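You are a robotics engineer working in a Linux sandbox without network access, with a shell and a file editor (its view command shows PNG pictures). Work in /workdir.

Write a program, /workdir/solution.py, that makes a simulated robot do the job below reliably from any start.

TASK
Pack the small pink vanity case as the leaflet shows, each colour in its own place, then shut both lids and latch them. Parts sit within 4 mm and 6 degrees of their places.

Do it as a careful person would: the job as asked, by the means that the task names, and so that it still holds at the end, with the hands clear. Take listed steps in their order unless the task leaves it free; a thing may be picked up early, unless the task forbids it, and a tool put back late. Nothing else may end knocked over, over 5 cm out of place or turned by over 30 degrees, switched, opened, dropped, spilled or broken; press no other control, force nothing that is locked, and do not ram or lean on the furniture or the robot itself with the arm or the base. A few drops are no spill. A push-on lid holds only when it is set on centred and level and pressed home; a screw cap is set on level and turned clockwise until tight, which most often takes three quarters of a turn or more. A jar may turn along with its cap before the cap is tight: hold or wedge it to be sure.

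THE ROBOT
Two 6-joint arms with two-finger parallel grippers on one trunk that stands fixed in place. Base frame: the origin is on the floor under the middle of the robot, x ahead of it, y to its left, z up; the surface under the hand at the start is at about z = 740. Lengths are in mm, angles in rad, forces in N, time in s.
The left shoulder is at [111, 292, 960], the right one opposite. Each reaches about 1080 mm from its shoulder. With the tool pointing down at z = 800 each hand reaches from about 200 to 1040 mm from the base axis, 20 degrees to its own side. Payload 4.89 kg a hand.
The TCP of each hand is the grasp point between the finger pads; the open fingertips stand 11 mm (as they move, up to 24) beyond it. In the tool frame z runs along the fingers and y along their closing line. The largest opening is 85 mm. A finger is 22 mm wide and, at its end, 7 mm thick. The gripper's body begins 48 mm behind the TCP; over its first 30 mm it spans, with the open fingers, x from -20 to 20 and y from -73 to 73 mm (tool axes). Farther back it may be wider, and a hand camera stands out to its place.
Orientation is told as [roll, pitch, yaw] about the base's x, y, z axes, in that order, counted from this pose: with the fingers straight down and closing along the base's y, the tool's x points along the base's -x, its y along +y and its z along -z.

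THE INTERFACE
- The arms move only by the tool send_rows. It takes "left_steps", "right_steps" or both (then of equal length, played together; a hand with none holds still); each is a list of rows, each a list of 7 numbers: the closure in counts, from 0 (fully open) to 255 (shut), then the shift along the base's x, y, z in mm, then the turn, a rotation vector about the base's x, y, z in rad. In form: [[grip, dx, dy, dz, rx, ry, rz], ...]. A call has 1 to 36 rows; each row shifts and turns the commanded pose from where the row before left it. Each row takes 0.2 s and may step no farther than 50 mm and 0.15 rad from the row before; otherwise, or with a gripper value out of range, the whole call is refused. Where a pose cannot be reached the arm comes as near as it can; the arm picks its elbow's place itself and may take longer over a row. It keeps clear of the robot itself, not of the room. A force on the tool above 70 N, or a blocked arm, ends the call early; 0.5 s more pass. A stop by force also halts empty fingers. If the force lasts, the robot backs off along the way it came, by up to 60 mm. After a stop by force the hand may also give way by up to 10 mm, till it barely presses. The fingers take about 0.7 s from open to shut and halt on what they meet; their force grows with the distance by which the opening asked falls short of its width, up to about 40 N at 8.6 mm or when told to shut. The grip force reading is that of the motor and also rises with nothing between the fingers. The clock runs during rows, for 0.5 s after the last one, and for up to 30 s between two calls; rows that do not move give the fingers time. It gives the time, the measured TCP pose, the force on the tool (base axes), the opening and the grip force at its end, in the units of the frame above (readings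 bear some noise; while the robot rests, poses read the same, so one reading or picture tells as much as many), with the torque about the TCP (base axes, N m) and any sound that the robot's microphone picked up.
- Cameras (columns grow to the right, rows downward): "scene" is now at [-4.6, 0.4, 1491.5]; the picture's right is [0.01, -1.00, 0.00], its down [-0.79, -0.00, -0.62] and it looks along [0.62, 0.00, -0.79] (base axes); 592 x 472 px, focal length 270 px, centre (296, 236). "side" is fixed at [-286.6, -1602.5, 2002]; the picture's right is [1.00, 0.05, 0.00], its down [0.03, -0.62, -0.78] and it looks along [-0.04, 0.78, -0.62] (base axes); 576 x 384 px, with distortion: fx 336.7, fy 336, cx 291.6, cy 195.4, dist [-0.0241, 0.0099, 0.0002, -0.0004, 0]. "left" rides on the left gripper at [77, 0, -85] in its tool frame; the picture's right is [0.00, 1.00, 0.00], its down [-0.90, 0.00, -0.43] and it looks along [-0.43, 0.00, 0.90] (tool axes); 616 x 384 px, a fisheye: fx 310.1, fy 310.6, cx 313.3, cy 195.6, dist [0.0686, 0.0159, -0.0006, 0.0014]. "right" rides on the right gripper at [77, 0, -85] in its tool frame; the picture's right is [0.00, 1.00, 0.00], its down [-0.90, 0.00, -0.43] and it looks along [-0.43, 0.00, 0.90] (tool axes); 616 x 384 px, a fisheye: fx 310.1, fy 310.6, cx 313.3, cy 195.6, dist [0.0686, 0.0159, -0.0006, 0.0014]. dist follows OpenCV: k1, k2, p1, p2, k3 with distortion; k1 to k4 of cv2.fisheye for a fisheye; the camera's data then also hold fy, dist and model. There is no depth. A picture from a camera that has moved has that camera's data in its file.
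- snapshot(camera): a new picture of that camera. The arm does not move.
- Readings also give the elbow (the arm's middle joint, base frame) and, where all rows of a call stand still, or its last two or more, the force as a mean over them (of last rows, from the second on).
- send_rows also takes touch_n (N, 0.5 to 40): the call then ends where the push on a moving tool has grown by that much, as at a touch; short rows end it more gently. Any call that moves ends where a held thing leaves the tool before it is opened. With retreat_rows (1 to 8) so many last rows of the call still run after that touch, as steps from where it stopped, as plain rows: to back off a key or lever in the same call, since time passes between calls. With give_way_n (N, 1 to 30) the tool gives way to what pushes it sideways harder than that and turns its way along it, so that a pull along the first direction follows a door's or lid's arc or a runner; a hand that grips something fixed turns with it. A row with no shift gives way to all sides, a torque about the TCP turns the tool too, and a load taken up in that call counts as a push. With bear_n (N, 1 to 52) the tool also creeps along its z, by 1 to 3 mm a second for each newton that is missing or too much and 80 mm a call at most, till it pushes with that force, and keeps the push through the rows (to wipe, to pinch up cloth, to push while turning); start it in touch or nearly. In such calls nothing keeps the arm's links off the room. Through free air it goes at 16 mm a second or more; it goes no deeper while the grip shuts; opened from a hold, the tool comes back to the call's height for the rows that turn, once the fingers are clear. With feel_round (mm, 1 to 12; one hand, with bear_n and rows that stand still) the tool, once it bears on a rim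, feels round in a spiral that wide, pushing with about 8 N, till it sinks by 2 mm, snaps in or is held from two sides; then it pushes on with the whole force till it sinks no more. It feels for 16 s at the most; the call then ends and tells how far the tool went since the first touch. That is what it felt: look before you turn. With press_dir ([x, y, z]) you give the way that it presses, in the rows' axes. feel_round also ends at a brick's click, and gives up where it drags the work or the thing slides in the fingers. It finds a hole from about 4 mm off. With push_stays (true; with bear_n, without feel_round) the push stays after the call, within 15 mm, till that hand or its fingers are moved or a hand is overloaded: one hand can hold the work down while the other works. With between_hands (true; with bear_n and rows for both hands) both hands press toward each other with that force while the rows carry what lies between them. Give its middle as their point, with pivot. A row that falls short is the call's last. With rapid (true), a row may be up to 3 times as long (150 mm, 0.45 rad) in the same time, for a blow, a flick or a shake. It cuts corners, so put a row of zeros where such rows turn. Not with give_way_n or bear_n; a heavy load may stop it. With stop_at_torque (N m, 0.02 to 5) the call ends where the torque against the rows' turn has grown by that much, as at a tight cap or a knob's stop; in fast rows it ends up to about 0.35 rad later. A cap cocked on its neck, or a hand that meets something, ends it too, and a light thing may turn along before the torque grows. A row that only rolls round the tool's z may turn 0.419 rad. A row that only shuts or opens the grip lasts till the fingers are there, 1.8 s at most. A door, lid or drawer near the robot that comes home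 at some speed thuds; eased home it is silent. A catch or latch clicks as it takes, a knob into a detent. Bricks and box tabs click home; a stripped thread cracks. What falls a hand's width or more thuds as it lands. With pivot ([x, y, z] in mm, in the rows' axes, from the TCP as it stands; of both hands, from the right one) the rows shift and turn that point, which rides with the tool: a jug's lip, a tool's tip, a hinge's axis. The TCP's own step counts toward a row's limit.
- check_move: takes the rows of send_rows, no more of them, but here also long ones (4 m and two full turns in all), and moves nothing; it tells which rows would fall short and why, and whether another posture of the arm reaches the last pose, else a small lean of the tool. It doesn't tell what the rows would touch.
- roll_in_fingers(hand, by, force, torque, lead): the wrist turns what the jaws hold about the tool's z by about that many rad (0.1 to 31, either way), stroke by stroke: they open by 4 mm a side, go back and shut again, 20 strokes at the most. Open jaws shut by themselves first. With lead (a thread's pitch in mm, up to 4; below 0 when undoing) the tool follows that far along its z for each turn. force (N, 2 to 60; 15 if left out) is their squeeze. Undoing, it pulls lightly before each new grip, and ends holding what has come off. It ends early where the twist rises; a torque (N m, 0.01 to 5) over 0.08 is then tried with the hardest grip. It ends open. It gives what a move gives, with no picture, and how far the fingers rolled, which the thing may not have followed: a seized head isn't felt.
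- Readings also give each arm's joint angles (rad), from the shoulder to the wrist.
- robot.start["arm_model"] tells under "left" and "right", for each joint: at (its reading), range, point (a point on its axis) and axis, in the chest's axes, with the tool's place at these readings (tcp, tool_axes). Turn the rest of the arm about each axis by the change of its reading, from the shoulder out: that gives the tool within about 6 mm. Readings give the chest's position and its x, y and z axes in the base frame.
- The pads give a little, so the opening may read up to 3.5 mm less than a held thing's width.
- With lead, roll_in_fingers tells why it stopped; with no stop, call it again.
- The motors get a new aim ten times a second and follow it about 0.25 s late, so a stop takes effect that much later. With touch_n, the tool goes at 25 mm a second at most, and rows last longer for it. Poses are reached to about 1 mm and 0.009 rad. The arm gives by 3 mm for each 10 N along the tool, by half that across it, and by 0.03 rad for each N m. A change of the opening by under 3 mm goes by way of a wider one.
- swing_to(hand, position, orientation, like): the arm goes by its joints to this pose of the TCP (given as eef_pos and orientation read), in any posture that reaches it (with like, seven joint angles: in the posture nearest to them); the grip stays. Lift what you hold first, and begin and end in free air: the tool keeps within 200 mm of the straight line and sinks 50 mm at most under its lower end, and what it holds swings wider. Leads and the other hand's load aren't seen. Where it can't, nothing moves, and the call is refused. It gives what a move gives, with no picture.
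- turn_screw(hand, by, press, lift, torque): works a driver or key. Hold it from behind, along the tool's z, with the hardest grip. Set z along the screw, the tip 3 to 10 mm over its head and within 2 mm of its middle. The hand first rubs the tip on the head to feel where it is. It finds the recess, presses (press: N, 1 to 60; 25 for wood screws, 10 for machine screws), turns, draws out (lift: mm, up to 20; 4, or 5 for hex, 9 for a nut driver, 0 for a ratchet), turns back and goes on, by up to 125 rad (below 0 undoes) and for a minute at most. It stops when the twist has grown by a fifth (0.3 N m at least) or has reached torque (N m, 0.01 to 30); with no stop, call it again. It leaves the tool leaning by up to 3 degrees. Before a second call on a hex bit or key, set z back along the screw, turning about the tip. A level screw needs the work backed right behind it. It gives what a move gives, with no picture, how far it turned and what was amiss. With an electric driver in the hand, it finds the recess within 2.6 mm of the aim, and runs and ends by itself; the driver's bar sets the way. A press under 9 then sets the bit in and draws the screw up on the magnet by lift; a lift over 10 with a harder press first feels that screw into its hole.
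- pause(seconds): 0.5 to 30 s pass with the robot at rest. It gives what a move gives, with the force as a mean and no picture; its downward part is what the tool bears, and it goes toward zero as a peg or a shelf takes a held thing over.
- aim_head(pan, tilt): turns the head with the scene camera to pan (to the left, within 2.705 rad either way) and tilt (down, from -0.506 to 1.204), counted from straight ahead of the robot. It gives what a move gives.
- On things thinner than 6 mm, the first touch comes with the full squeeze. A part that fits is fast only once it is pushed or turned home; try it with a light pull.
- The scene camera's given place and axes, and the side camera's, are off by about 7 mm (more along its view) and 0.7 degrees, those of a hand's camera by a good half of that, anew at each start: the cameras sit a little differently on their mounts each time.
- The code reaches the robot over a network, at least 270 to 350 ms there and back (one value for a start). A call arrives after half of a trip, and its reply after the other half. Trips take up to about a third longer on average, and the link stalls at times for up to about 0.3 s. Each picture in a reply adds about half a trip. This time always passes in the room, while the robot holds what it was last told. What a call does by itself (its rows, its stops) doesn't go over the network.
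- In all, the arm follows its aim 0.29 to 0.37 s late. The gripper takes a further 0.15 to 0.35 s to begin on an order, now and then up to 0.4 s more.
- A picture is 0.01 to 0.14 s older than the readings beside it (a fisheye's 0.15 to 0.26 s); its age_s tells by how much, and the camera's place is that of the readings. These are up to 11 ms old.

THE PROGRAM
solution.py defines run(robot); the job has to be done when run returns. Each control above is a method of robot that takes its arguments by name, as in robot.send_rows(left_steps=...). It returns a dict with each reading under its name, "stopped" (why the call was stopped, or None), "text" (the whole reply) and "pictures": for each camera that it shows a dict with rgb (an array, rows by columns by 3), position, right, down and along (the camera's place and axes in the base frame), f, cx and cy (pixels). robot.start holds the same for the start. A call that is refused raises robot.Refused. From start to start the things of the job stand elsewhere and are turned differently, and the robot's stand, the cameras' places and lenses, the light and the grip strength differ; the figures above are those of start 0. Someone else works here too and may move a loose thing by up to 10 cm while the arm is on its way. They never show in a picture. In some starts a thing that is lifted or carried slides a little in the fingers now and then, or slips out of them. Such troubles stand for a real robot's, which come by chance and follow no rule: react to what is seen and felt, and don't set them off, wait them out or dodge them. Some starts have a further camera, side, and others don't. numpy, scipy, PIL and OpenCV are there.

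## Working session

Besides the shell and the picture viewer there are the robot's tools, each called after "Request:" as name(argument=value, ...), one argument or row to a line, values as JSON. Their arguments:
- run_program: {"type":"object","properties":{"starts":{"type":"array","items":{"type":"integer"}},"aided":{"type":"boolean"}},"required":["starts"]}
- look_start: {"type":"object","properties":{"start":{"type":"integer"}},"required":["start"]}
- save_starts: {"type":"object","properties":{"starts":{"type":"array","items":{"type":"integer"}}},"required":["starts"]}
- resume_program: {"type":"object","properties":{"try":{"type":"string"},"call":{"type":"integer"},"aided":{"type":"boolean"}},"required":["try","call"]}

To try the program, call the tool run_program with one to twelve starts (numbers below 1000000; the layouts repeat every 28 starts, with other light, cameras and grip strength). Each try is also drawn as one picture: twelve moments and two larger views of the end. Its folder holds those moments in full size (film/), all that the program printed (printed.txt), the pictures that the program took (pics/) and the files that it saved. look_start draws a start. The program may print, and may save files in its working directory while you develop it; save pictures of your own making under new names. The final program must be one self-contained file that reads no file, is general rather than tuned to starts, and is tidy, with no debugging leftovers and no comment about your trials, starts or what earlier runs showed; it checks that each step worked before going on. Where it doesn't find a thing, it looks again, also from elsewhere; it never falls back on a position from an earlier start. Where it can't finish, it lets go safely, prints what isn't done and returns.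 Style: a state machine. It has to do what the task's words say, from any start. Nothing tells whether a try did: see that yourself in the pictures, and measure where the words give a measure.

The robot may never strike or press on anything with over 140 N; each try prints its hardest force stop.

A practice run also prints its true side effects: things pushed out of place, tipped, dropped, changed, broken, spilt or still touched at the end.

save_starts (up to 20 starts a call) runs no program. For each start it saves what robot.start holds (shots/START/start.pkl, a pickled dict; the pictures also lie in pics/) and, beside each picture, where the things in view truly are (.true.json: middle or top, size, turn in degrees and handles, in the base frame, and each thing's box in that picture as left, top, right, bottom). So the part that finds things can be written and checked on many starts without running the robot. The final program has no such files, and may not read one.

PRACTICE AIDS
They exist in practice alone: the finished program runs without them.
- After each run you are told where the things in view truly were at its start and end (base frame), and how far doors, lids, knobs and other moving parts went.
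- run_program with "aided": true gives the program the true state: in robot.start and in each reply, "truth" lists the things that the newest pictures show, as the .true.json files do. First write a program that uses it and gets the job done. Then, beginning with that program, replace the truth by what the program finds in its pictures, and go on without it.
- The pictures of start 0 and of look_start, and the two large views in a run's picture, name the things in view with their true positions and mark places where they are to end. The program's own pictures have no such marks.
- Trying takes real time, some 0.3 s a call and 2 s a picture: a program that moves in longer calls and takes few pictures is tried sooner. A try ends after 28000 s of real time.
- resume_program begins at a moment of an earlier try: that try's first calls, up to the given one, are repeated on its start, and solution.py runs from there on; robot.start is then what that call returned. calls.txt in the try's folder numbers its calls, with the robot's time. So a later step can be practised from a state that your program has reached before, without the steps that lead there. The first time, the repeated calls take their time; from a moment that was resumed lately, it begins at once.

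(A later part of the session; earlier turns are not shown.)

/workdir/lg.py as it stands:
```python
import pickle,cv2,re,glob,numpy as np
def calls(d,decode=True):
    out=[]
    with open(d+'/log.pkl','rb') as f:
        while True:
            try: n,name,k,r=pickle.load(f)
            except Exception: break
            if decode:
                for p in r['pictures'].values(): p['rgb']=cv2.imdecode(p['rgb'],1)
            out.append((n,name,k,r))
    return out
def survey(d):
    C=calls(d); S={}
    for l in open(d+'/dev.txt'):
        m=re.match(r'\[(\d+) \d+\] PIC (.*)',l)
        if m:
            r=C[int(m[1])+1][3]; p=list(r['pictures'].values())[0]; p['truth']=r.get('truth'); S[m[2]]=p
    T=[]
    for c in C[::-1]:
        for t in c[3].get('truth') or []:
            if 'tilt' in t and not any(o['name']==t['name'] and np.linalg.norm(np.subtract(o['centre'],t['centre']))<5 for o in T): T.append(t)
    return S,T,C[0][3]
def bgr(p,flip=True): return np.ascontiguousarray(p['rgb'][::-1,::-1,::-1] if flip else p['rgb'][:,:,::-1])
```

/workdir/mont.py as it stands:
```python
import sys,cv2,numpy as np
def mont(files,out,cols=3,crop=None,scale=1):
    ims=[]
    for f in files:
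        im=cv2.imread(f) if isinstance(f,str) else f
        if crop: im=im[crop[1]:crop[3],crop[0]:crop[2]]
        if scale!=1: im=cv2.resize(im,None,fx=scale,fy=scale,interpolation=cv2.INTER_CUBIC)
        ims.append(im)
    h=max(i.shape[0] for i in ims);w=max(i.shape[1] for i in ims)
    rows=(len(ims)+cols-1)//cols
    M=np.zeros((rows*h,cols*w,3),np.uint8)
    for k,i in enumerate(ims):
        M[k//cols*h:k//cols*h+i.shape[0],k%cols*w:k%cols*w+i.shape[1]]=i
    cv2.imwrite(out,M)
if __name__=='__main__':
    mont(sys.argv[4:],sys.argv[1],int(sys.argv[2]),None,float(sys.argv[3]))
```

View /workdir/runs/025_start90/film.png

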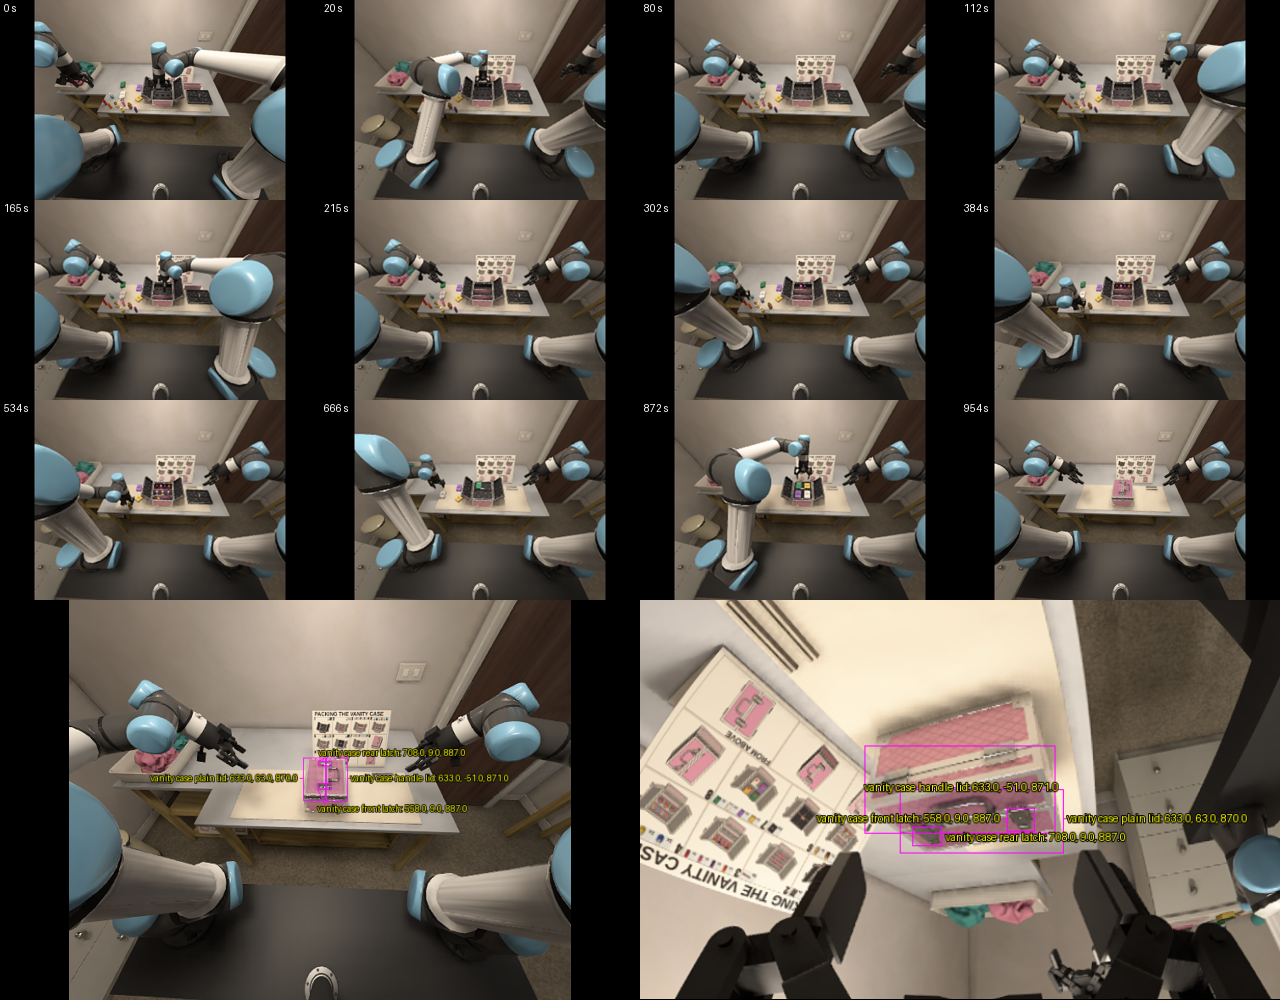

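```bash
cd /workdir && python sm.py 025; ls runs/025_start90 runs/025_start90/film; ls runs/025_start90/pics | wc -l; grep -E "calib|sits" runs/025_start90/dev.txt | cut -c1-170
```

```text
# 025_start90 L6 [416 951] The case is packed, shut and latched.
   318 approach STOP stopped in row 21 (left hand): the force on the tool changed by as much as was asked; the comma
   319  == search lilac box
   333  found lilac box at [ 82.3 218.2 755.6] 0.73
   352  == make_room lilac box
   352  shove lilac box 50 [0.99 0.11 0. ] [ 0.04 -0.34 -0.94]
   357  == search lilac box
   371  found lilac box at [132.2 224.7 755.9] 0.72
   boxes tr[0.2,0.4] gr[-0.4,-1.0] wh[0.3,0.5] le[-1.3,-0.4] li[0.9,-1.0]
runs/025_start90:
calls.txt
dev.txt
film
film.png
log.pkl
pics
printed.txt
solution.py
states.pkl

runs/025_start90/film:
00_0s.png
01_20s.png
02_80s.png
03_112s.png
04_165s.png
05_215s.png
06_302s.png
07_384s.png
08_534s.png
09_666s.png
10_872s.png
11_954s.png
224
[3 7] == calibrate 
[15 31] calib [633.3   4.8  -0.1] -0.44 [ 5.   2.6 -0.5 -0.3 -3.4  8. ] [250, 250, 253, 218, 189, 257] 0.23
[30 79] == calibrate 
[42 103] calib [632.8   5.4  -0.1] -0.46 [-0.2  1.3 -4.  -5.1 -3.6  4.7] [239, 249, 249, 218, 184, 260] 0.23
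[66 164] sits front divider at [-40.4   1.2 781. ] 0.52 [1.23 0.45 0.  ] 1
[85 211] sits back divider at [ 40.2   1.2 781. ] 0.52 [ 1.18 -0.21  0.  ] 1
[105 255] sits pink lip colour at [ 82.9  22.  787. ] 0.56 [1.91 1.04 0.  ] 1
[123 294] sits purple lip colour at [ 80.9 -20.4 787. ] 0.53 [-0.14  0.64  0.  ] 1
[140 333] sits orange lip colour at [ 81.1 -64.2 787. ] 0.54 [ 0.13 -1.15  0.  ] 1
[158 373] sits red lip colour at [ 81.9  63.2 787. ] 0.56 [0.94 0.15 0.  ] 1
[177 410] sits yellow nail lacquer at [  1.8   0.4 787. ] 0.68 [1.8  0.36 0.  ] 1
[195 447] sits blue nail lacquer at [  0.7 -57.6 787. ] 0.72 [ 0.71 -1.57  0.  ] 1
[213 487] sits teal nail lacquer at [  0.1  57.8 787. ] 0.73 [0.14 1.84 0.  ] 1
[232 525] sits cream skin tint at [-79.6  40.2 787.5] 0.58 [ 1.36  0.17 -0.  ] 1
[249 558] sits brown skin tint at [-81.2 -40.4 787.5] 0.44 [-0.23 -0.41 -0.  ] 1
[255 572] sits back divider at [ 40.6   1.2 781. ] 0.68 [ 1.21 -0.6   0.  ] 3
[255 572] sits front divider at [-40.   1. 781.] 0.84 [ 0.98 -0.03  0.  ] 3
[255 572] sits red lip colour at [ 82.5  62.8 787. ] 0.66 [ 1.47 -0.19  0.  ] 3
[255 572] sits pink lip colour at [ 82.6  21.7 787. ] 0.60 [1.59 0.73 0.  ] 3
[255 572] sits purple lip colour at [ 80.6 -20.9 787. ] 0.64 [-0.42  0.07  0.  ] 3
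[255 572] sits orange lip colour at [ 81.  -63.8 787. ] 0.65 [-0.03 -0.82  0.  ] 3
[255 572] sits teal nail lacquer at [  0.3  56.3 787. ] 0.86 [0.35 0.27 0.  ] 3
[255 572] sits yellow nail lacquer at [  0.8  -0.1 787. ] 0.79 [ 0.78 -0.15  0.  ] 3
[255 572] sits blue nail lacquer at [  0.7 -57.2 787. ] 0.88 [ 0.66 -1.21  0.  ] 3
[255 572] sits cream skin tint at [-80.4  40.1 787.5] 0.68 [0.6  0.07 0.  ] 3
[255 572] sits brown skin tint at [-81.8 -40.8 787.5] 0.60 [-0.77 -0.81  0.  ] 3
[275 615] sits tray at [ -0.4   0.2 850. ] 0.78 [ 0.16  0.39 -0.  ] 1
[296 660] sits green box at [ 57.3  41.9 842.3] 0.75 [-0.41 -0.71 -0.  ] 1
[314 698] sits white box at [-57.1 -41.9 842.3] 0.74 [0.58 0.69 0.  ] 1
[352 776] sits lemon box at [ 56.4 -42.6 842.3] 0.62 [-1.26  0.    0.  ] 1
[389 859] sits lilac box at [-56.8  42.  842.3] 0.72 [ 0.93 -0.65  0.  ] 1
[395 872] sits green box at [ 57.3  41.6 842.3] 0.74 [-0.4  -0.97 -0.  ] 3
[395 872] sits lemon box at [ 56.4 -42.9 842.3] 0.86 [-1.32 -0.35  0.  ] 3
[395 872] sits lilac box at [-56.8  41.6 842.3] 0.82 [ 0.86 -0.98  0.  ] 3
[395 872] sits white box at [-57.4 -42.1 842.3] 0.81 [0.32 0.46 0.  ] 3
```

```bash
cd /workdir && cat rd.py st.py; grep -n -E "^\[3(1[4-9]|[2-3][0-9]|5[2-9]|7[0-9]) " runs/025_start90/dev.txt | cut -c1-210 | head -50; python rd.py runs/025_start90 left 315-319
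```

```text
import sys,numpy as np
from lg import *
C=calls(sys.argv[1],False); side=sys.argv[2]
for rng in sys.argv[3:]:
    a,b=map(int,rng.split('-'))
    for n,name,k,r in C[a:b+1]:
        if name=='send_rows': print(n,'t=%.1f'%r['t'],len(k.get(side+'_steps',[])),'rows',np.round(r[side+'_eef_pos']).astype(int),'op',r[side+'_opening'],'ff',r[side+'_finger_force'],'F',r[side+'_ft_force'],'M',r[side+'_moment'],(r['stopped'] or '')[:60].replace('stopped in ',''),[l for l in r['text'].split('\n') if l.startswith('heard')])
        else: print(n,name,k.get('camera',''),r.get('t'))
    print()
"""loads states of a try into the present source"""
import glob,sys,pickle,time,numpy as np
from lg import *
from mont import mont
np.set_printoptions(precision=2,suppress=True,linewidth=200)
for f in sorted(glob.glob('/workdir/src/[a-r]_*.py'))+['/workdir/src/tap.py']: exec(compile(open(f).read(),f,'exec'))
class Note:
    truth=None; n=0; lines=[]; verbose=False
    def note(s,t):
        s.lines.append(t)
        if s.verbose: print('    ',t)
_LOG=NOTE=Note(); ERR=_err
class Stop(Exception): pass
class Try:
    def __init__(s,d):
        s.C=calls(d,False); s.S=[]
        with open(d+'/states.pkl','rb') as f:
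            while True:
                try: s.S.append(pickle.load(f))
                except Exception: break
    def pic(s,n):
        p=list(s.C[n][3]['pictures'].values())[0]; return dict(p,rgb=cv2.imdecode(p['rgb'],1))
    def packer(s,state):
        class R:
            class Refused(Exception): pass
            start=s.C[0][3]
        p=Packer(R()); _restore(p,state); return p
    def view(s,p,n,lenient=True):
        """ColourView of picture call n"""
        h=getattr(p,s.C[n][2]['camera']); keep=h.reply
        h.reply=next(c[3] for c in s.C[n::-1] if h.side+'_opening' in c[3])
        v=ColourView(s.pic(n),h.mount,h.case,h.gain,h.fingers(),lenient); h.reply=keep
        NOTE.truth=(s.C[n][3].get('truth') or [])+((s.C[n-1][3].get('truth') or []) if s.C[n-1][3]['pictures'] else [])
        return v
def draw(v,pairs,scale=1):
    im=cv2.resize(v.rgb[:,:,::-1].astype(np.uint8),None,fx=scale,fy=scale,interpolation=cv2.INTER_CUBIC)
    for t,f in pairs:
        if f is None: continue
        for u in v.project(f.out(t.outline(v,f)[0])):
            if abs(u).max()<2000: cv2.circle(im,tuple(int(round(c)) for c in (u+.5)*scale-.5),0 if scale<2 else 1,(255,0,0),-1)
    return np.ascontiguousarray(im[::-1,::-1])
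327:[314 698] sits white box at [-57.1 -41.9 842.3] 0.74 [0.58 0.69 0.  ] 1
328:[314 698] == choose white box
329:[314 698] plan lemon box 0 5.86 0.35 9.32 72 [-17.7  14.   50.2]
330:[314 698] plan lilac box 0 5.86 0.01 9.23 72 [22.6 -0.2 50.2]
331:[314 698] == approach lilac box
332:[317 704] hover lilac box at [110.3 264.1 753. ] 0.77 [ 0.26  0.27 -2.62]
333:[317 704] others [('lemon ', 0.82, 0.62)]
334:[318 711] STOP stopped in row 21 (left hand): the force on the tool changed by as much as was asked; the commanded pose now l
335:[319 714] == search lilac box
336:[333 738] found lilac box at [ 82.3 218.2 755.6] 0.73
337:[333 738] == choose lilac box
338:[333 738] plan lemon box 0 5.86 0.35 9.32 72 [-17.7  14.   50.2]
339:[333 738] plan lilac box NONE
340:[333 738] == approach lemon box
341:[336 743] hover lemon box at [-42.3 236.4 753.3] 0.80 [ 1.83 -1.29 -2.22]
342:[336 743] others [('lilac ', 0.63, 0.82)]
343:[337 749] == lift lemon box
344:[338 751] grip 50.70 [ 0.27 -0.76  0.02]
345:[339 754] == carry lemon box
356:[352 776] sits lemon box at [ 56.4 -42.6 842.3] 0.62 [-1.26  0.    0.  ] 1
357:[352 776] == choose lemon box
358:[352 776] plan lilac box NONE
359:[352 776] == make_room lilac box
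360:[352 776] shove lilac box 50 [0.99 0.11 0.  ] [ 0.04 -0.34 -0.94]
361:[357 794] == search lilac box
362:[371 821] found lilac box at [132.2 224.7 755.9] 0.72
363:[371 821] == choose lilac box
364:[371 821] plan lilac box 0 9.20 6.32 9.23 72 [24.7 24.7 14. ]
365:[371 821] == approach lilac box
366:[374 827] hover lilac box at [132.1 224.7 752.3] 0.75 [-0.11 -0.   -3.53]
367:[374 827] others []
368:[375 834] == lift lilac box
369:[376 836] grip 51.90 [-0.98 -0.59 -0.56]
370:[377 839] == carry lilac box
371:[379 842] == measure lilac box
315 t=704.2 14 rows [773 269 874] op 72.4 ff 0.1 F [0.2, 0.5, -0.7] M [0.04, 0.02, 0.01]  []
316 check_move  None
317 snapshot left None
318 t=710.7 21 rows [754 270 784] op 72.4 ff 0.0 F [-0.1, 0.5, 1.2] M [0.0, 0.0, 0.01] row 21 (left hand): the force on the tool changed []
319 t=713.5 9 rows [774 267 874] op 72.4 ff 0.0 F [-0.8, 0.3, 0.0] M [0.01, 0.01, 0.02]  []
```

Request:
run_program(
  starts=[91,92,93,94,95,96,97,98,99,100,101,102],
  aided=true,
)

```text
start 91: the program ran to its end; ended at 924 s after 392 calls; force stops 0; side effects: none; picture: runs/026_start91/film.png
truly, at the start (base frame, mm): case divider middle [596.0, -417.0, 776.0], turned -90.0 degrees; case divider middle [634.0, -417.0, 776.0], turned -90.0 degrees; matte lip colour middle [633.0, 245.0, 782.0], turned -34.0 degrees; matte lip colour middle [326.0, 238.0, 782.0], turned 153.0 degrees; matte lip colour middle [325.0, -142.0, 782.0], turned -88.0 degrees; matte lip colour middle [575.0, 167.0, 782.0], turned -47.0 degrees; nail lacquer middle [288.0, 143.0, 776.0], turned -126.0 degrees; nail lacquer middle [413.0, 219.0, 782.0], turned -174.0 degrees; nail lacquer middle [448.0, 460.0, 776.0], turned -139.0 degrees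; skin tint middle [500.0, 261.0, 782.0], turned -157.0 degrees; skin tint middle [521.0, 125.0, 782.0], turned 179.0 degrees; small lift-out tray middle [394.0, -436.0, 766.0], turned -13.0 degrees; wispy lash box middle [633.0, 398.0, 753.0], turned 146.0 degrees; cotton pad box middle [568.0, 280.0, 756.0], turned -6.0 degrees; brow palette middle [785.0, 131.0, 750.0], turned -104.0 degrees; hoop earring box middle [336.0, 387.0, 753.0], turned 127.0 degrees
truly, at the end (base frame, mm): case divider middle [523.0, -95.0, 781.0], turned 90.0 degrees; case divider middle [443.0, -95.0, 781.0], turned 90.0 degrees; matte lip colour middle [565.0, -75.0, 787.0], turned 169.0 degrees; matte lip colour middle [565.0, -117.0, 787.0], turned -88.0 degrees; nail lacquer middle [484.0, -38.0, 787.0], turned -6.0 degrees; nail lacquer middle [483.0, -94.0, 787.0], turned -166.0 degrees; nail lacquer middle [482.0, -151.0, 787.0], turned 101.0 degrees; small lift-out tray middle [482.0, -94.0, 849.0], turned 90.0 degrees; wispy lash box middle [539.0, -53.0, 842.0], turned 90.0 degrees; cotton pad box middle [424.0, -137.0, 842.0], turned -90.0 degrees; brow palette middle [423.0, -53.0, 842.0], turned -90.0 degrees; hoop earring box middle [540.0, -138.0, 842.0], turned 90.0 degrees; vanity case plain lid middle [483.0, -37.0, 870.0], turned to -0.0 degrees (shut 0.0, open 135.0); vanity case handle lid middle [483.0, -151.0, 871.0], turned to -0.0 degrees (shut 0.0, open 135.0); vanity case front latch middle [408.0, -91.0, 887.0], turned to -0.0 degrees (shut 0.0, open 120.0); vanity case rear latch middle [558.0, -91.0, 887.0], turned to -0.0 degrees (shut 0.0, open 120.0)
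truly, parts that move: vanity case plain lid turns from 0 (shut) to 135 (open) degrees: -0 at the start, -0 to -0 on the way, -0 at the end; vanity case handle lid turns from 0 (shut) to 135 (open) degrees: -0 at the start, -0 to -0 on the way, -0 at the end; vanity case front latch turns from 0 (shut) to 120 (open) degrees: -0 at the start, -0 to -0 on the way, -0 at the end; vanity case rear latch turns from 0 (shut) to 120 (open) degrees: -0 at the start, -0 to -0 on the way, -0 at the end
The case is packed, shut and latched.

start 92: the program ran to its end; ended at 978 s after 436 calls; force stops 0; side effects: none; picture: runs/026_start92/film.png
truly, at the start (base frame, mm): case divider middle [696.0, -367.0, 776.0], turned -90.0 degrees; case divider middle [734.0, -367.0, 776.0], turned -90.0 degrees; matte lip colour middle [495.0, 298.0, 782.0], turned -128.0 degrees; matte lip colour middle [534.0, 357.0, 782.0], turned 166.0 degrees; matte lip colour middle [425.0, 458.0, 776.0], turned -164.0 degrees; matte lip colour middle [657.0, 307.0, 782.0], turned 99.0 degrees; nail lacquer middle [652.0, 436.0, 776.0], turned -69.0 degrees; nail lacquer middle [586.0, 164.0, 782.0], turned 7.0 degrees; nail lacquer middle [712.0, 307.0, 782.0], turned -135.0 degrees; skin tint middle [588.0, 453.0, 776.0], turned -124.0 degrees; skin tint middle [494.0, 431.0, 776.0], turned -173.0 degrees; small lift-out tray middle [493.0, -348.0, 766.0], turned -8.0 degrees; wispy lash box middle [628.0, 362.0, 756.0], turned -86.0 degrees; cotton pad box middle [873.0, 382.0, 750.0], turned 160.0 degrees; brow palette middle [725.0, 243.0, 756.0], turned -96.0 degrees; hoop earring box middle [420.0, 324.0, 756.0], turned 99.0 degrees
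truly, at the end (base frame, mm): case divider middle [623.0, -45.0, 781.0], turned 90.0 degrees; case divider middle [543.0, -45.0, 781.0], turned 90.0 degrees; matte lip colour middle [664.0, 17.0, 787.0], turned -38.0 degrees; matte lip colour middle [664.0, -24.0, 787.0], turned 151.0 degrees; matte lip colour middle [665.0, -67.0, 787.0], turned -168.0 degrees; matte lip colour middle [665.0, -108.0, 787.0], turned 9.0 degrees; nail lacquer middle [584.0, 11.0, 787.0], turned 6.0 degrees; nail lacquer middle [583.0, -102.0, 787.0], turned 135.0 degrees; skin tint middle [502.0, -6.0, 787.0], turned -138.0 degrees; skin tint middle [502.0, -85.0, 787.0], turned 169.0 degrees; small lift-out tray middle [583.0, -45.0, 849.0], turned 90.0 degrees; wispy lash box middle [640.0, -3.0, 842.0], turned -90.0 degrees; cotton pad box middle [526.0, -88.0, 842.0], turned 90.0 degrees; brow palette middle [526.0, -2.0, 842.0], turned -90.0 degrees; hoop earring box middle [640.0, -88.0, 842.0], turned 90.0 degrees; vanity case plain lid middle [583.0, 12.0, 870.0], turned to -0.0 degrees (shut 0.0, open 135.0)
truly, parts that move: vanity case plain lid turns from 0 (shut) to 135 (open) degrees: -0 at the start, -0 to -0 on the way, -0 at the end
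The case is packed, shut and latched.

start 93: the program ran to its end; ended at 1011 s after 447 calls; force stops 0; side effects: none; picture: runs/026_start93/film.png
truly, at the start (base frame, mm): case divider middle [596.0, -317.0, 776.0], turned -90.0 degrees; case divider middle [634.0, -317.0, 776.0], turned -90.0 degrees; matte lip colour middle [331.0, 257.0, 782.0], turned 166.0 degrees; matte lip colour middle [520.0, 378.0, 782.0], turned 9.0 degrees; matte lip colour middle [294.0, 340.0, 776.0], turned 104.0 degrees; matte lip colour middle [338.0, 505.0, 776.0], turned -171.0 degrees; nail lacquer middle [442.0, 538.0, 776.0], turned 142.0 degrees; nail lacquer middle [388.0, 489.0, 776.0], turned -1.0 degrees; nail lacquer middle [374.0, 234.0, 782.0], turned -170.0 degrees; skin tint middle [475.0, 350.0, 782.0], turned -90.0 degrees; skin tint middle [716.0, 361.0, 758.0], turned 84.0 degrees; small lift-out tray middle [417.0, -275.0, 766.0], turned 81.0 degrees; wispy lash box middle [738.0, 274.0, 750.0], turned 36.0 degrees; cotton pad box middle [624.0, 492.0, 750.0], turned -88.0 degrees; brow palette middle [595.0, 316.0, 756.0], turned 0.0 degrees; hoop earring box middle [437.0, 291.0, 756.0], turned 94.0 degrees
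truly, at the end (base frame, mm): case divider middle [523.0, 5.0, 781.0], turned 90.0 degrees; case divider middle [443.0, 4.0, 781.0], turned 90.0 degrees; matte lip colour middle [564.0, 67.0, 787.0], turned -89.0 degrees; matte lip colour middle [564.0, 25.0, 787.0], turned -6.0 degrees; matte lip colour middle [565.0, -17.0, 787.0], turned -46.0 degrees; matte lip colour middle [564.0, -59.0, 787.0], turned -35.0 degrees; nail lacquer middle [482.0, 61.0, 787.0], turned -164.0 degrees; nail lacquer middle [483.0, 4.0, 787.0], turned -31.0 degrees; nail lacquer middle [483.0, -51.0, 787.0], turned -155.0 degrees; skin tint middle [401.0, 46.0, 787.0], turned -105.0 degrees; small lift-out tray middle [483.0, 6.0, 849.0], turned 91.0 degrees; wispy lash box middle [538.0, 49.0, 842.0], turned 90.0 degrees; cotton pad box middle [426.0, -37.0, 842.0], turned -90.0 degrees; brow palette middle [424.0, 48.0, 842.0], turned -89.0 degrees; hoop earring box middle [540.0, -38.0, 842.0], turned 90.0 degrees; vanity case plain lid middle [483.0, 63.0, 870.0], turned to -0.0 degrees (shut 0.0, open 135.0)
truly, parts that move: vanity case plain lid turns from 0 (shut) to 135 (open) degrees: -0 at the start, -0 to -0 on the way, -0 at the end
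The case is packed, shut and latched.

start 94: the program ran to its end; ended at 912 s after 399 calls; force stops 0; side effects: none; picture: runs/026_start94/film.png
truly, at the start (base frame, mm): case divider middle [696.0, -417.0, 776.0], turned -90.0 degrees; case divider middle [734.0, -417.0, 776.0], turned -90.0 degrees; matte lip colour middle [488.0, 219.0, 782.0], turned -15.0 degrees; matte lip colour middle [440.0, 391.0, 751.0], turned 180.0 degrees; matte lip colour middle [456.0, 450.0, 776.0], turned 20.0 degrees; matte lip colour middle [538.0, 235.0, 782.0], turned -48.0 degrees; nail lacquer middle [416.0, 254.0, 782.0], turned -22.0 degrees; nail lacquer middle [424.0, 47.0, 782.0], turned 142.0 degrees; nail lacquer middle [655.0, 403.0, 776.0], turned 36.0 degrees; skin tint middle [749.0, 236.0, 782.0], turned 154.0 degrees; skin tint middle [648.0, 247.0, 782.0], turned -48.0 degrees; small lift-out tray middle [565.0, -436.0, 766.0], turned -179.0 degrees; wispy lash box middle [693.0, 323.0, 756.0], turned -90.0 degrees; cotton pad box middle [878.0, 264.0, 750.0], turned 159.0 degrees; brow palette middle [570.0, 445.0, 750.0], turned -14.0 degrees; hoop earring box middle [583.0, 171.0, 756.0], turned -90.0 degrees
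truly, at the end (base frame, mm): case divider middle [623.0, -95.0, 781.0], turned 90.0 degrees; case divider middle [543.0, -95.0, 781.0], turned 90.0 degrees; matte lip colour middle [664.0, -32.0, 787.0], turned 91.0 degrees; matte lip colour middle [663.0, -159.0, 787.0], turned -139.0 degrees; nail lacquer middle [582.0, -39.0, 787.0], turned 69.0 degrees; nail lacquer middle [582.0, -96.0, 787.0], turned 158.0 degrees; nail lacquer middle [582.0, -152.0, 787.0], turned -70.0 degrees; skin tint middle [502.0, -55.0, 787.0], turned 154.0 degrees; skin tint middle [501.0, -135.0, 787.0], turned -48.0 degrees; small lift-out tray middle [584.0, -94.0, 849.0], turned -90.0 degrees; wispy lash box middle [640.0, -53.0, 842.0], turned -90.0 degrees; cotton pad box middle [525.0, -138.0, 842.0], turned 90.0 degrees; brow palette middle [525.0, -53.0, 842.0], turned -90.0 degrees; hoop earring box middle [641.0, -139.0, 842.0], turned -90.0 degrees; vanity case plain lid middle [583.0, -37.0, 870.0], turned to -0.0 degrees (shut 0.0, open 135.0); vanity case handle lid middle [583.0, -151.0, 871.0], turned to -0.0 degrees (shut 0.0, open 135.0)
truly, parts that move: vanity case plain lid turns from 0 (shut) to 135 (open) degrees: -0 at the start, -0 to -0 on the way, -0 at the end; vanity case handle lid turns from 0 (shut) to 135 (open) degrees: -0 at the start, -0 to -0 on the way, -0 at the end
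The case is packed, shut and latched.

start 95: the program ran to its end; ended at 870 s after 383 calls; force stops 0; side effects: none; picture: runs/026_start95/film.png
truly, at the start (base frame, mm): case divider middle [696.0, -367.0, 776.0], turned -90.0 degrees; case divider middle [734.0, -367.0, 776.0], turned -90.0 degrees; matte lip colour middle [647.0, 296.0, 782.0], turned 155.0 degrees; matte lip colour middle [592.0, 283.0, 782.0], turned 155.0 degrees; matte lip colour middle [416.0, -5.0, 782.0], turned 134.0 degrees; matte lip colour middle [497.0, 273.0, 782.0], turned -161.0 degrees; nail lacquer middle [592.0, 332.0, 782.0], turned 24.0 degrees; nail lacquer middle [458.0, 404.0, 782.0], turned -108.0 degrees; nail lacquer middle [587.0, 467.0, 754.0], turned -1.0 degrees; skin tint middle [537.0, 475.0, 776.0], turned -57.0 degrees; skin tint middle [745.0, 290.0, 782.0], turned -41.0 degrees; small lift-out tray middle [538.0, -367.0, 766.0], turned -90.0 degrees; wispy lash box middle [693.0, 373.0, 756.0], turned -90.0 degrees; cotton pad box middle [786.0, 385.0, 753.0], turned 168.0 degrees; brow palette middle [712.0, 215.0, 756.0], turned -86.0 degrees; hoop earring box middle [583.0, 221.0, 756.0], turned -90.0 degrees
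truly, at the end (base frame, mm): case divider middle [623.0, -45.0, 781.0], turned 90.0 degrees; case divider middle [543.0, -45.0, 781.0], turned 90.0 degrees; matte lip colour middle [664.0, -67.0, 787.0], turned 149.0 degrees; matte lip colour middle [665.0, -108.0, 787.0], turned 110.0 degrees; nail lacquer middle [584.0, -44.0, 787.0], turned -123.0 degrees; nail lacquer middle [584.0, -101.0, 787.0], turned 165.0 degrees; skin tint middle [502.0, -5.0, 787.0], turned -87.0 degrees; small lift-out tray middle [583.0, -45.0, 849.0], turned -90.0 degrees; wispy lash box middle [641.0, -3.0, 842.0], turned -90.0 degrees; cotton pad box middle [524.0, -86.0, 842.0], turned 90.0 degrees; brow palette middle [526.0, -2.0, 842.0], turned -90.0 degrees; hoop earring box middle [641.0, -88.0, 842.0], turned -90.0 degrees; vanity case plain lid middle [583.0, 13.0, 870.0], turned to -0.0 degrees (shut 0.0, open 135.0); vanity case handle lid middle [583.0, -101.0, 871.0], turned to -0.0 degrees (shut 0.0, open 135.0); vanity case front latch middle [508.0, -41.0, 887.0], turned to -0.0 degrees (shut 0.0, open 120.0); vanity case rear latch middle [658.0, -41.0, 887.0], turned to -0.0 degrees (shut 0.0, open 120.0)
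truly, parts that move: vanity case plain lid turns from 0 (shut) to 135 (open) degrees: -0 at the start, -0 to -0 on the way, -0 at the end; vanity case handle lid turns from 0 (shut) to 135 (open) degrees: -0 at the start, -0 to -0 on the way, -0 at the end; vanity case front latch turns from 0 (shut) to 120 (open) degrees: -0 at the start, -0 to -0 on the way, -0 at the end; vanity case rear latch turns from 0 (shut) to 120 (open) degrees: -0 at the start, -0 to -0 on the way, -0 at the end
The case is packed, shut and latched.

start 96: the program ran to its end; ended at 859 s after 378 calls; force stops 0; side effects: none; picture: runs/026_start96/film.png
truly, at the start (base frame, mm): case divider middle [646.0, -317.0, 776.0], turned -90.0 degrees; case divider middle [684.0, -317.0, 776.0], turned -90.0 degrees; matte lip colour middle [439.0, 507.0, 776.0], turned -89.0 degrees; matte lip colour middle [537.0, 498.0, 776.0], turned -41.0 degrees; matte lip colour middle [369.0, -9.0, 782.0], turned 60.0 degrees; matte lip colour middle [583.0, 402.0, 782.0], turned -28.0 degrees; nail lacquer middle [366.0, 237.0, 782.0], turned 68.0 degrees; nail lacquer middle [511.0, 255.0, 782.0], turned -135.0 degrees; nail lacquer middle [366.0, 492.0, 776.0], turned -82.0 degrees; skin tint middle [445.0, 335.0, 782.0], turned -107.0 degrees; skin tint middle [487.0, 415.0, 782.0], turned -99.0 degrees; small lift-out tray middle [479.0, -348.0, 766.0], turned 179.0 degrees; wispy lash box middle [722.0, 520.0, 750.0], turned -138.0 degrees; cotton pad box middle [643.0, 346.0, 756.0], turned -90.0 degrees; brow palette middle [623.0, 233.0, 756.0], turned -78.0 degrees; hoop earring box middle [748.0, 319.0, 750.0], turned -100.0 degrees
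truly, at the end (base frame, mm): case divider middle [573.0, 5.0, 781.0], turned 90.0 degrees; case divider middle [493.0, 6.0, 781.0], turned 90.0 degrees; matte lip colour middle [614.0, 68.0, 787.0], turned -30.0 degrees; matte lip colour middle [614.0, 26.0, 787.0], turned -70.0 degrees; matte lip colour middle [614.0, -17.0, 787.0], turned 59.0 degrees; nail lacquer middle [533.0, 62.0, 787.0], turned 173.0 degrees; nail lacquer middle [533.0, -50.0, 787.0], turned -53.0 degrees; skin tint middle [452.0, 45.0, 787.0], turned -107.0 degrees; skin tint middle [452.0, -35.0, 787.0], turned -114.0 degrees; small lift-out tray middle [533.0, 5.0, 849.0], turned -90.0 degrees; wispy lash box middle [591.0, 47.0, 842.0], turned -90.0 degrees; cotton pad box middle [475.0, -38.0, 842.0], turned -90.0 degrees; brow palette middle [476.0, 47.0, 842.0], turned -90.0 degrees; hoop earring box middle [589.0, -38.0, 842.0], turned -90.0 degrees; vanity case plain lid middle [533.0, 63.0, 870.0], turned to -0.0 degrees (shut 0.0, open 135.0); vanity case handle lid middle [533.0, -51.0, 871.0], turned to -0.0 degrees (shut 0.0, open 135.0)
truly, parts that move: vanity case plain lid turns from 0 (shut) to 135 (open) degrees: -0 at the start, -0 to -0 on the way, -0 at the end; vanity case handle lid turns from 0 (shut) to 135 (open) degrees: -0 at the start, -0 to -0 on the way, -0 at the end
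The case is packed, shut and latched.

start 97: the program ran to its end; ended at 1227 s after 549 calls; force stops 0; side effects: none; picture: runs/026_start97/film.png
truly, at the start (base frame, mm): case divider middle [596.0, -417.0, 776.0], turned -90.0 degrees; case divider middle [634.0, -417.0, 776.0], turned -90.0 degrees; matte lip colour middle [292.0, -106.0, 776.0], turned 1.0 degrees; matte lip colour middle [329.0, 98.0, 782.0], turned -132.0 degrees; matte lip colour middle [400.0, 419.0, 776.0], turned -29.0 degrees; matte lip colour middle [542.0, 396.0, 751.0], turned 6.0 degrees; nail lacquer middle [452.0, 438.0, 776.0], turned 93.0 degrees; nail lacquer middle [510.0, 397.0, 776.0], turned 178.0 degrees; nail lacquer middle [375.0, 330.0, 782.0], turned -10.0 degrees; skin tint middle [697.0, 346.0, 776.0], turned 127.0 degrees; skin tint middle [391.0, 173.0, 782.0], turned 91.0 degrees; small lift-out tray middle [440.0, -472.0, 766.0], turned -72.0 degrees; wispy lash box middle [569.0, 293.0, 756.0], turned 5.0 degrees; cotton pad box middle [747.0, 209.0, 750.0], turned -2.0 degrees; brow palette middle [602.0, 181.0, 756.0], turned 158.0 degrees; hoop earring box middle [478.0, 139.0, 756.0], turned -64.0 degrees
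truly, at the end (base frame, mm): case divider middle [523.0, -94.0, 781.0], turned 90.0 degrees; case divider middle [443.0, -95.0, 781.0], turned 90.0 degrees; matte lip colour middle [564.0, -117.0, 787.0], turned -58.0 degrees; matte lip colour middle [564.0, -159.0, 787.0], turned 40.0 degrees; nail lacquer middle [482.0, -38.0, 787.0], turned 168.0 degrees; nail lacquer middle [483.0, -95.0, 787.0], turned 163.0 degrees; nail lacquer middle [483.0, -152.0, 787.0], turned -114.0 degrees; skin tint middle [402.0, -56.0, 787.0], turned 127.0 degrees; skin tint middle [402.0, -135.0, 787.0], turned 135.0 degrees; small lift-out tray middle [482.0, -94.0, 849.0], turned 91.0 degrees; wispy lash box middle [539.0, -53.0, 842.0], turned 90.0 degrees; cotton pad box middle [747.0, 209.0, 750.0], turned -2.0 degrees; brow palette middle [423.0, -53.0, 842.0], turned -90.0 degrees; hoop earring box middle [543.0, -138.0, 842.0], turned -91.0 degrees; vanity case front latch middle [408.0, -281.0, 841.0], turned to 120.0 degrees (shut 0.0, open 120.0); vanity case handle lid middle [483.0, -240.0, 853.0], turned to 135.0 degrees (shut 0.0, open 135.0)
truly, parts that move: vanity case front latch turns from 0 (shut) to 120 (open) degrees: 120 at the start, 120 to 120 on the way, 120 at the end; vanity case handle lid turns from 0 (shut) to 135 (open) degrees: 135 at the start, 135 to 135 on the way, 135 at the end
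Not done: white box, left lid, right lid, back latch, front latch

start 98: the program ran to its end; ended at 884 s after 376 calls; force stops 0; side effects: none; picture: runs/026_start98/film.png
truly, at the start (base frame, mm): case divider middle [596.0, -467.0, 776.0], turned -90.0 degrees; case divider middle [634.0, -467.0, 776.0], turned -90.0 degrees; matte lip colour middle [401.0, 202.0, 782.0], turned -21.0 degrees; matte lip colour middle [460.0, 262.0, 782.0], turned -42.0 degrees; matte lip colour middle [601.0, 101.0, 782.0], turned 112.0 degrees; matte lip colour middle [329.0, 102.0, 782.0], turned -175.0 degrees; nail lacquer middle [394.0, 68.0, 782.0], turned 79.0 degrees; nail lacquer middle [412.0, 143.0, 782.0], turned 62.0 degrees; nail lacquer middle [331.0, -12.0, 782.0], turned 134.0 degrees; skin tint middle [377.0, 367.0, 776.0], turned 29.0 degrees; skin tint middle [475.0, 370.0, 757.0], turned -3.0 degrees; small lift-out tray middle [421.0, -457.0, 766.0], turned 13.0 degrees; wispy lash box middle [648.0, 373.0, 750.0], turned -83.0 degrees; cotton pad box middle [593.0, 196.0, 756.0], turned -90.0 degrees; brow palette middle [503.0, 104.0, 756.0], turned -45.0 degrees; hoop earring box middle [720.0, 182.0, 750.0], turned -56.0 degrees
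truly, at the end (base frame, mm): case divider middle [443.0, -144.0, 781.0], turned 90.0 degrees; case divider middle [522.0, -144.0, 781.0], turned 90.0 degrees; matte lip colour middle [563.0, -124.0, 787.0], turned -43.0 degrees; matte lip colour middle [563.0, -208.0, 787.0], turned 125.0 degrees; nail lacquer middle [482.0, -202.0, 787.0], turned 59.0 degrees; skin tint middle [402.0, -105.0, 787.0], turned -1.0 degrees; skin tint middle [401.0, -185.0, 787.0], turned 179.0 degrees; small lift-out tray middle [482.0, -146.0, 849.0], turned 90.0 degrees; wispy lash box middle [540.0, -102.0, 842.0], turned -90.0 degrees; cotton pad box middle [425.0, -187.0, 842.0], turned -90.0 degrees; brow palette middle [425.0, -102.0, 842.0], turned 90.0 degrees; hoop earring box middle [540.0, -188.0, 842.0], turned -90.0 degrees; vanity case plain lid middle [483.0, -87.0, 870.0], turned to -0.0 degrees (shut 0.0, open 135.0); vanity case handle lid middle [483.0, -200.0, 871.0], turned to -0.0 degrees (shut 0.0, open 135.0); vanity case front latch middle [408.0, -140.0, 887.0], turned to -0.0 degrees (shut 0.0, open 120.0); vanity case rear latch middle [558.0, -141.0, 887.0], turned to -0.0 degrees (shut 0.0, open 120.0)
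truly, parts that move: vanity case plain lid turns from 0 (shut) to 135 (open) degrees: -0 at the start, -0 to -0 on the way, -0 at the end; vanity case handle lid turns from 0 (shut) to 135 (open) degrees: -0 at the start, -0 to -0 on the way, -0 at the end; vanity case front latch turns from 0 (shut) to 120 (open) degrees: -0 at the start, -0 to -0 on the way, -0 at the end; vanity case rear latch turns from 0 (shut) to 120 (open) degrees: -0 at the start, -0 to -0 on the way, -0 at the end
The case is packed, shut and latched.

start 99: the program ran to its end; ended at 1122 s after 503 calls; force stops 0; side effects: none; picture: runs/026_start99/film.png
truly, at the start (base frame, mm): case divider middle [646.0, -367.0, 776.0], turned -90.0 degrees; case divider middle [684.0, -367.0, 776.0], turned -90.0 degrees; matte lip colour middle [438.0, 470.0, 776.0], turned -19.0 degrees; matte lip colour middle [391.0, 466.0, 776.0], turned -2.0 degrees; matte lip colour middle [342.0, 408.0, 776.0], turned -162.0 degrees; matte lip colour middle [577.0, 182.0, 782.0], turned 79.0 degrees; nail lacquer middle [553.0, 334.0, 782.0], turned -147.0 degrees; nail lacquer middle [616.0, 354.0, 782.0], turned 18.0 degrees; nail lacquer middle [461.0, 519.0, 754.0], turned 35.0 degrees; skin tint middle [738.0, 444.0, 776.0], turned -107.0 degrees; skin tint middle [516.0, 450.0, 757.0], turned 170.0 degrees; small lift-out tray middle [488.0, -367.0, 766.0], turned -90.0 degrees; wispy lash box middle [836.0, 331.0, 750.0], turned 70.0 degrees; cotton pad box middle [643.0, 296.0, 756.0], turned -90.0 degrees; brow palette middle [715.0, 220.0, 755.0], turned -100.0 degrees; hoop earring box middle [488.0, 284.0, 756.0], turned -175.0 degrees
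truly, at the end (base frame, mm): case divider middle [573.0, -44.0, 781.0], turned 90.0 degrees; case divider middle [493.0, -45.0, 781.0], turned 90.0 degrees; matte lip colour middle [614.0, 19.0, 787.0], turned 41.0 degrees; matte lip colour middle [615.0, -24.0, 787.0], turned -32.0 degrees; matte lip colour middle [614.0, -65.0, 787.0], turned 169.0 degrees; nail lacquer middle [534.0, -100.0, 787.0], turned 90.0 degrees; skin tint middle [451.0, -4.0, 787.0], turned -122.0 degrees; skin tint middle [451.0, -86.0, 787.0], turned 3.0 degrees; small lift-out tray middle [533.0, -42.0, 849.0], turned 90.0 degrees; wispy lash box middle [591.0, -1.0, 842.0], turned 90.0 degrees; cotton pad box middle [475.0, -86.0, 842.0], turned -90.0 degrees; brow palette middle [475.0, -2.0, 842.0], turned -90.0 degrees; hoop earring box middle [590.0, -87.0, 842.0], turned -90.0 degrees; vanity case plain lid middle [533.0, 13.0, 870.0], turned to -0.0 degrees (shut 0.0, open 135.0); vanity case handle lid middle [533.0, -101.0, 871.0], turned to -0.0 degrees (shut 0.0, open 135.0); vanity case front latch middle [458.0, -41.0, 887.0], turned to -0.0 degrees (shut 0.0, open 120.0)
truly, parts that move: vanity case plain lid turns from 0 (shut) to 135 (open) degrees: -0 at the start, -0 to -0 on the way, -0 at the end; vanity case handle lid turns from 0 (shut) to 135 (open) degrees: -0 at the start, -0 to -0 on the way, -0 at the end; vanity case front latch turns from 0 (shut) to 120 (open) degrees: -0 at the start, -0 to -0 on the way, -0 at the end
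The case is packed, shut and latched.

start 100: the program ran to its end; ended at 923 s after 395 calls; force stops 0; side effects: none; picture: runs/026_start100/film.png
truly, at the start (base frame, mm): case divider middle [596.0, -317.0, 776.0], turned -90.0 degrees; case divider middle [634.0, -317.0, 776.0], turned -90.0 degrees; matte lip colour middle [619.0, 242.0, 782.0], turned 58.0 degrees; matte lip colour middle [512.0, 347.0, 782.0], turned -5.0 degrees; matte lip colour middle [638.0, 401.0, 782.0], turned 129.0 degrees; matte lip colour middle [300.0, 357.0, 776.0], turned 83.0 degrees; nail lacquer middle [389.0, 333.0, 782.0], turned -124.0 degrees; nail lacquer middle [398.0, 543.0, 776.0], turned -97.0 degrees; nail lacquer middle [315.0, 506.0, 776.0], turned 9.0 degrees; skin tint middle [797.0, 445.0, 776.0], turned -104.0 degrees; skin tint middle [409.0, 236.0, 782.0], turned 142.0 degrees; small lift-out tray middle [430.0, -381.0, 766.0], turned 7.0 degrees; wispy lash box middle [567.0, 474.0, 754.0], turned -64.0 degrees; cotton pad box middle [593.0, 346.0, 756.0], turned -90.0 degrees; brow palette middle [812.0, 232.0, 750.0], turned 90.0 degrees; hoop earring box middle [510.0, 236.0, 756.0], turned -76.0 degrees
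truly, at the end (base frame, mm): case divider middle [523.0, 4.0, 781.0], turned 90.0 degrees; case divider middle [443.0, 5.0, 781.0], turned 90.0 degrees; matte lip colour middle [563.0, -17.0, 787.0], turned 114.0 degrees; matte lip colour middle [563.0, -59.0, 787.0], turned -172.0 degrees; nail lacquer middle [483.0, 61.0, 787.0], turned -48.0 degrees; nail lacquer middle [483.0, 5.0, 787.0], turned -141.0 degrees; nail lacquer middle [484.0, -51.0, 787.0], turned 54.0 degrees; skin tint middle [403.0, 45.0, 787.0], turned -119.0 degrees; small lift-out tray middle [484.0, 5.0, 849.0], turned 90.0 degrees; wispy lash box middle [541.0, 47.0, 842.0], turned -90.0 degrees; cotton pad box middle [425.0, -39.0, 842.0], turned -90.0 degrees; brow palette middle [424.0, 47.0, 842.0], turned 90.0 degrees; hoop earring box middle [542.0, -38.0, 842.0], turned -90.0 degrees; vanity case plain lid middle [483.0, 63.0, 870.0], turned to -0.0 degrees (shut 0.0, open 135.0); vanity case handle lid middle [483.0, -51.0, 871.0], turned to -0.0 degrees (shut 0.0, open 135.0); vanity case front latch middle [408.0, 9.0, 887.0], turned to -0.0 degrees (shut 0.0, open 120.0)
truly, parts that move: vanity case plain lid turns from 0 (shut) to 135 (open) degrees: -0 at the start, -0 to -0 on the way, -0 at the end; vanity case handle lid turns from 0 (shut) to 135 (open) degrees: -0 at the start, -0 to -0 on the way, -0 at the end; vanity case front latch turns from 0 (shut) to 120 (open) degrees: -0 at the start, -0 to -0 on the way, -0 at the end
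The case is packed, shut and latched.

start 101: the program ran to its end; ended at 405 s after 169 calls; force stops 0; side effects: none; picture: runs/026_start101/film.png
truly, at the start (base frame, mm): case divider middle [546.0, -367.0, 776.0], turned -90.0 degrees; case divider middle [584.0, -367.0, 776.0], turned -90.0 degrees; matte lip colour middle [482.0, 474.0, 776.0], turned -99.0 degrees; matte lip colour middle [387.0, 347.0, 782.0], turned 134.0 degrees; matte lip colour middle [309.0, 447.0, 751.0], turned 174.0 degrees; matte lip colour middle [646.0, 224.0, 751.0], turned -90.0 degrees; nail lacquer middle [246.0, 217.0, 776.0], turned 44.0 degrees; nail lacquer middle [421.0, 470.0, 776.0], turned 157.0 degrees; nail lacquer middle [399.0, 287.0, 782.0], turned 103.0 degrees; skin tint middle [633.0, 313.0, 776.0], turned -170.0 degrees; skin tint middle [290.0, 97.0, 782.0], turned 2.0 degrees; small lift-out tray middle [395.0, -404.0, 766.0], turned -98.0 degrees; wispy lash box middle [595.0, 431.0, 754.0], turned 38.0 degrees; cotton pad box middle [513.0, 322.0, 756.0], turned 103.0 degrees; brow palette middle [457.0, 197.0, 756.0], turned -173.0 degrees; hoop earring box middle [365.0, 174.0, 756.0], turned 75.0 degrees
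truly, at the end (base frame, mm): case divider middle [543.0, -367.0, 776.0], turned -90.0 degrees; case divider middle [551.0, -356.0, 775.0], turned -89.0 degrees; matte lip colour middle [482.0, 474.0, 776.0], turned -99.0 degrees; matte lip colour middle [387.0, 347.0, 782.0], turned 134.0 degrees; matte lip colour middle [309.0, 447.0, 751.0], turned 174.0 degrees; matte lip colour middle [646.0, 224.0, 751.0], turned -90.0 degrees; nail lacquer middle [246.0, 217.0, 776.0], turned 44.0 degrees; nail lacquer middle [421.0, 470.0, 776.0], turned 157.0 degrees; nail lacquer middle [399.0, 287.0, 782.0], turned 103.0 degrees; skin tint middle [633.0, 313.0, 776.0], turned -170.0 degrees; skin tint middle [290.0, 97.0, 782.0], turned 2.0 degrees; small lift-out tray middle [395.0, -404.0, 766.0], turned -98.0 degrees; wispy lash box middle [595.0, 431.0, 754.0], turned 38.0 degrees; cotton pad box middle [513.0, 322.0, 756.0], turned 103.0 degrees; brow palette middle [457.0, 197.0, 756.0], turned -173.0 degrees; hoop earring box middle [365.0, 174.0, 756.0], turned 75.0 degrees
Not done: back divider, front divider, red lip colour, pink lip colour, purple lip colour, orange lip colour, teal nail lacquer, yellow nail lacquer, blue nail lacquer, cream skin tint, brown skin tint, tray, green box, lemon box, lilac box, white box, left lid, right lid, back latch, front latch

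start 102: the program ran to its end; ended at 914 s after 394 calls; force stops 0; side effects: none; picture: runs/026_start102/film.png
truly, at the start (base frame, mm): case divider middle [696.0, -367.0, 776.0], turned -90.0 degrees; case divider middle [734.0, -367.0, 776.0], turned -90.0 degrees; matte lip colour middle [402.0, 301.0, 776.0], turned -106.0 degrees; matte lip colour middle [436.0, 89.0, 782.0], turned 148.0 degrees; matte lip colour middle [597.0, 289.0, 782.0], turned -88.0 degrees; matte lip colour middle [665.0, 192.0, 782.0], turned 99.0 degrees; nail lacquer middle [398.0, 234.0, 776.0], turned 156.0 degrees; nail lacquer middle [617.0, 469.0, 776.0], turned 48.0 degrees; nail lacquer middle [588.0, 160.0, 782.0], turned 13.0 degrees; skin tint middle [545.0, 469.0, 776.0], turned 48.0 degrees; skin tint middle [455.0, 314.0, 782.0], turned 70.0 degrees; small lift-out tray middle [513.0, -391.0, 766.0], turned 23.0 degrees; wispy lash box middle [753.0, 418.0, 755.0], turned 175.0 degrees; cotton pad box middle [693.0, 296.0, 756.0], turned -90.0 degrees; brow palette middle [848.0, 254.0, 750.0], turned -100.0 degrees; hoop earring box middle [534.0, 286.0, 756.0], turned -82.0 degrees
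truly, at the end (base frame, mm): case divider middle [623.0, -45.0, 781.0], turned 90.0 degrees; case divider middle [543.0, -46.0, 781.0], turned 90.0 degrees; matte lip colour middle [664.0, 18.0, 787.0], turned -16.0 degrees; matte lip colour middle [664.0, -25.0, 787.0], turned 103.0 degrees; nail lacquer middle [584.0, 12.0, 787.0], turned -99.0 degrees; nail lacquer middle [583.0, -45.0, 787.0], turned 33.0 degrees; skin tint middle [502.0, -4.0, 787.0], turned 34.0 degrees; skin tint middle [502.0, -86.0, 787.0], turned 71.0 degrees; small lift-out tray middle [583.0, -45.0, 849.0], turned 90.0 degrees; wispy lash box middle [639.0, -2.0, 842.0], turned 90.0 degrees; cotton pad box middle [524.0, -87.0, 842.0], turned -90.0 degrees; brow palette middle [524.0, -3.0, 842.0], turned -90.0 degrees; hoop earring box middle [641.0, -87.0, 842.0], turned -90.0 degrees; vanity case plain lid middle [583.0, 12.0, 870.0], turned to -0.0 degrees (shut 0.0, open 135.0); vanity case handle lid middle [583.0, -101.0, 871.0], turned to -0.0 degrees (shut 0.0, open 135.0); vanity case front latch middle [508.0, -41.0, 887.0], turned to -0.0 degrees (shut 0.0, open 120.0)
truly, parts that move: vanity case plain lid turns from 0 (shut) to 135 (open) degrees: 135 at the start, -0 to 135 on the way, -0 at the end; vanity case handle lid turns from 0 (shut) to 135 (open) degrees: 135 at the start, -0 to 135 on the way, -0 at the end; vanity case front latch turns from 0 (shut) to 120 (open) degrees: 120 at the start, -0 to 120 on the way, -0 at the end; vanity case rear latch turns from 0 (shut) to 120 (open) degrees: 120 at the start, -0 to 120 on the way, -0 at the end
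The case is packed, shut and latched.
```

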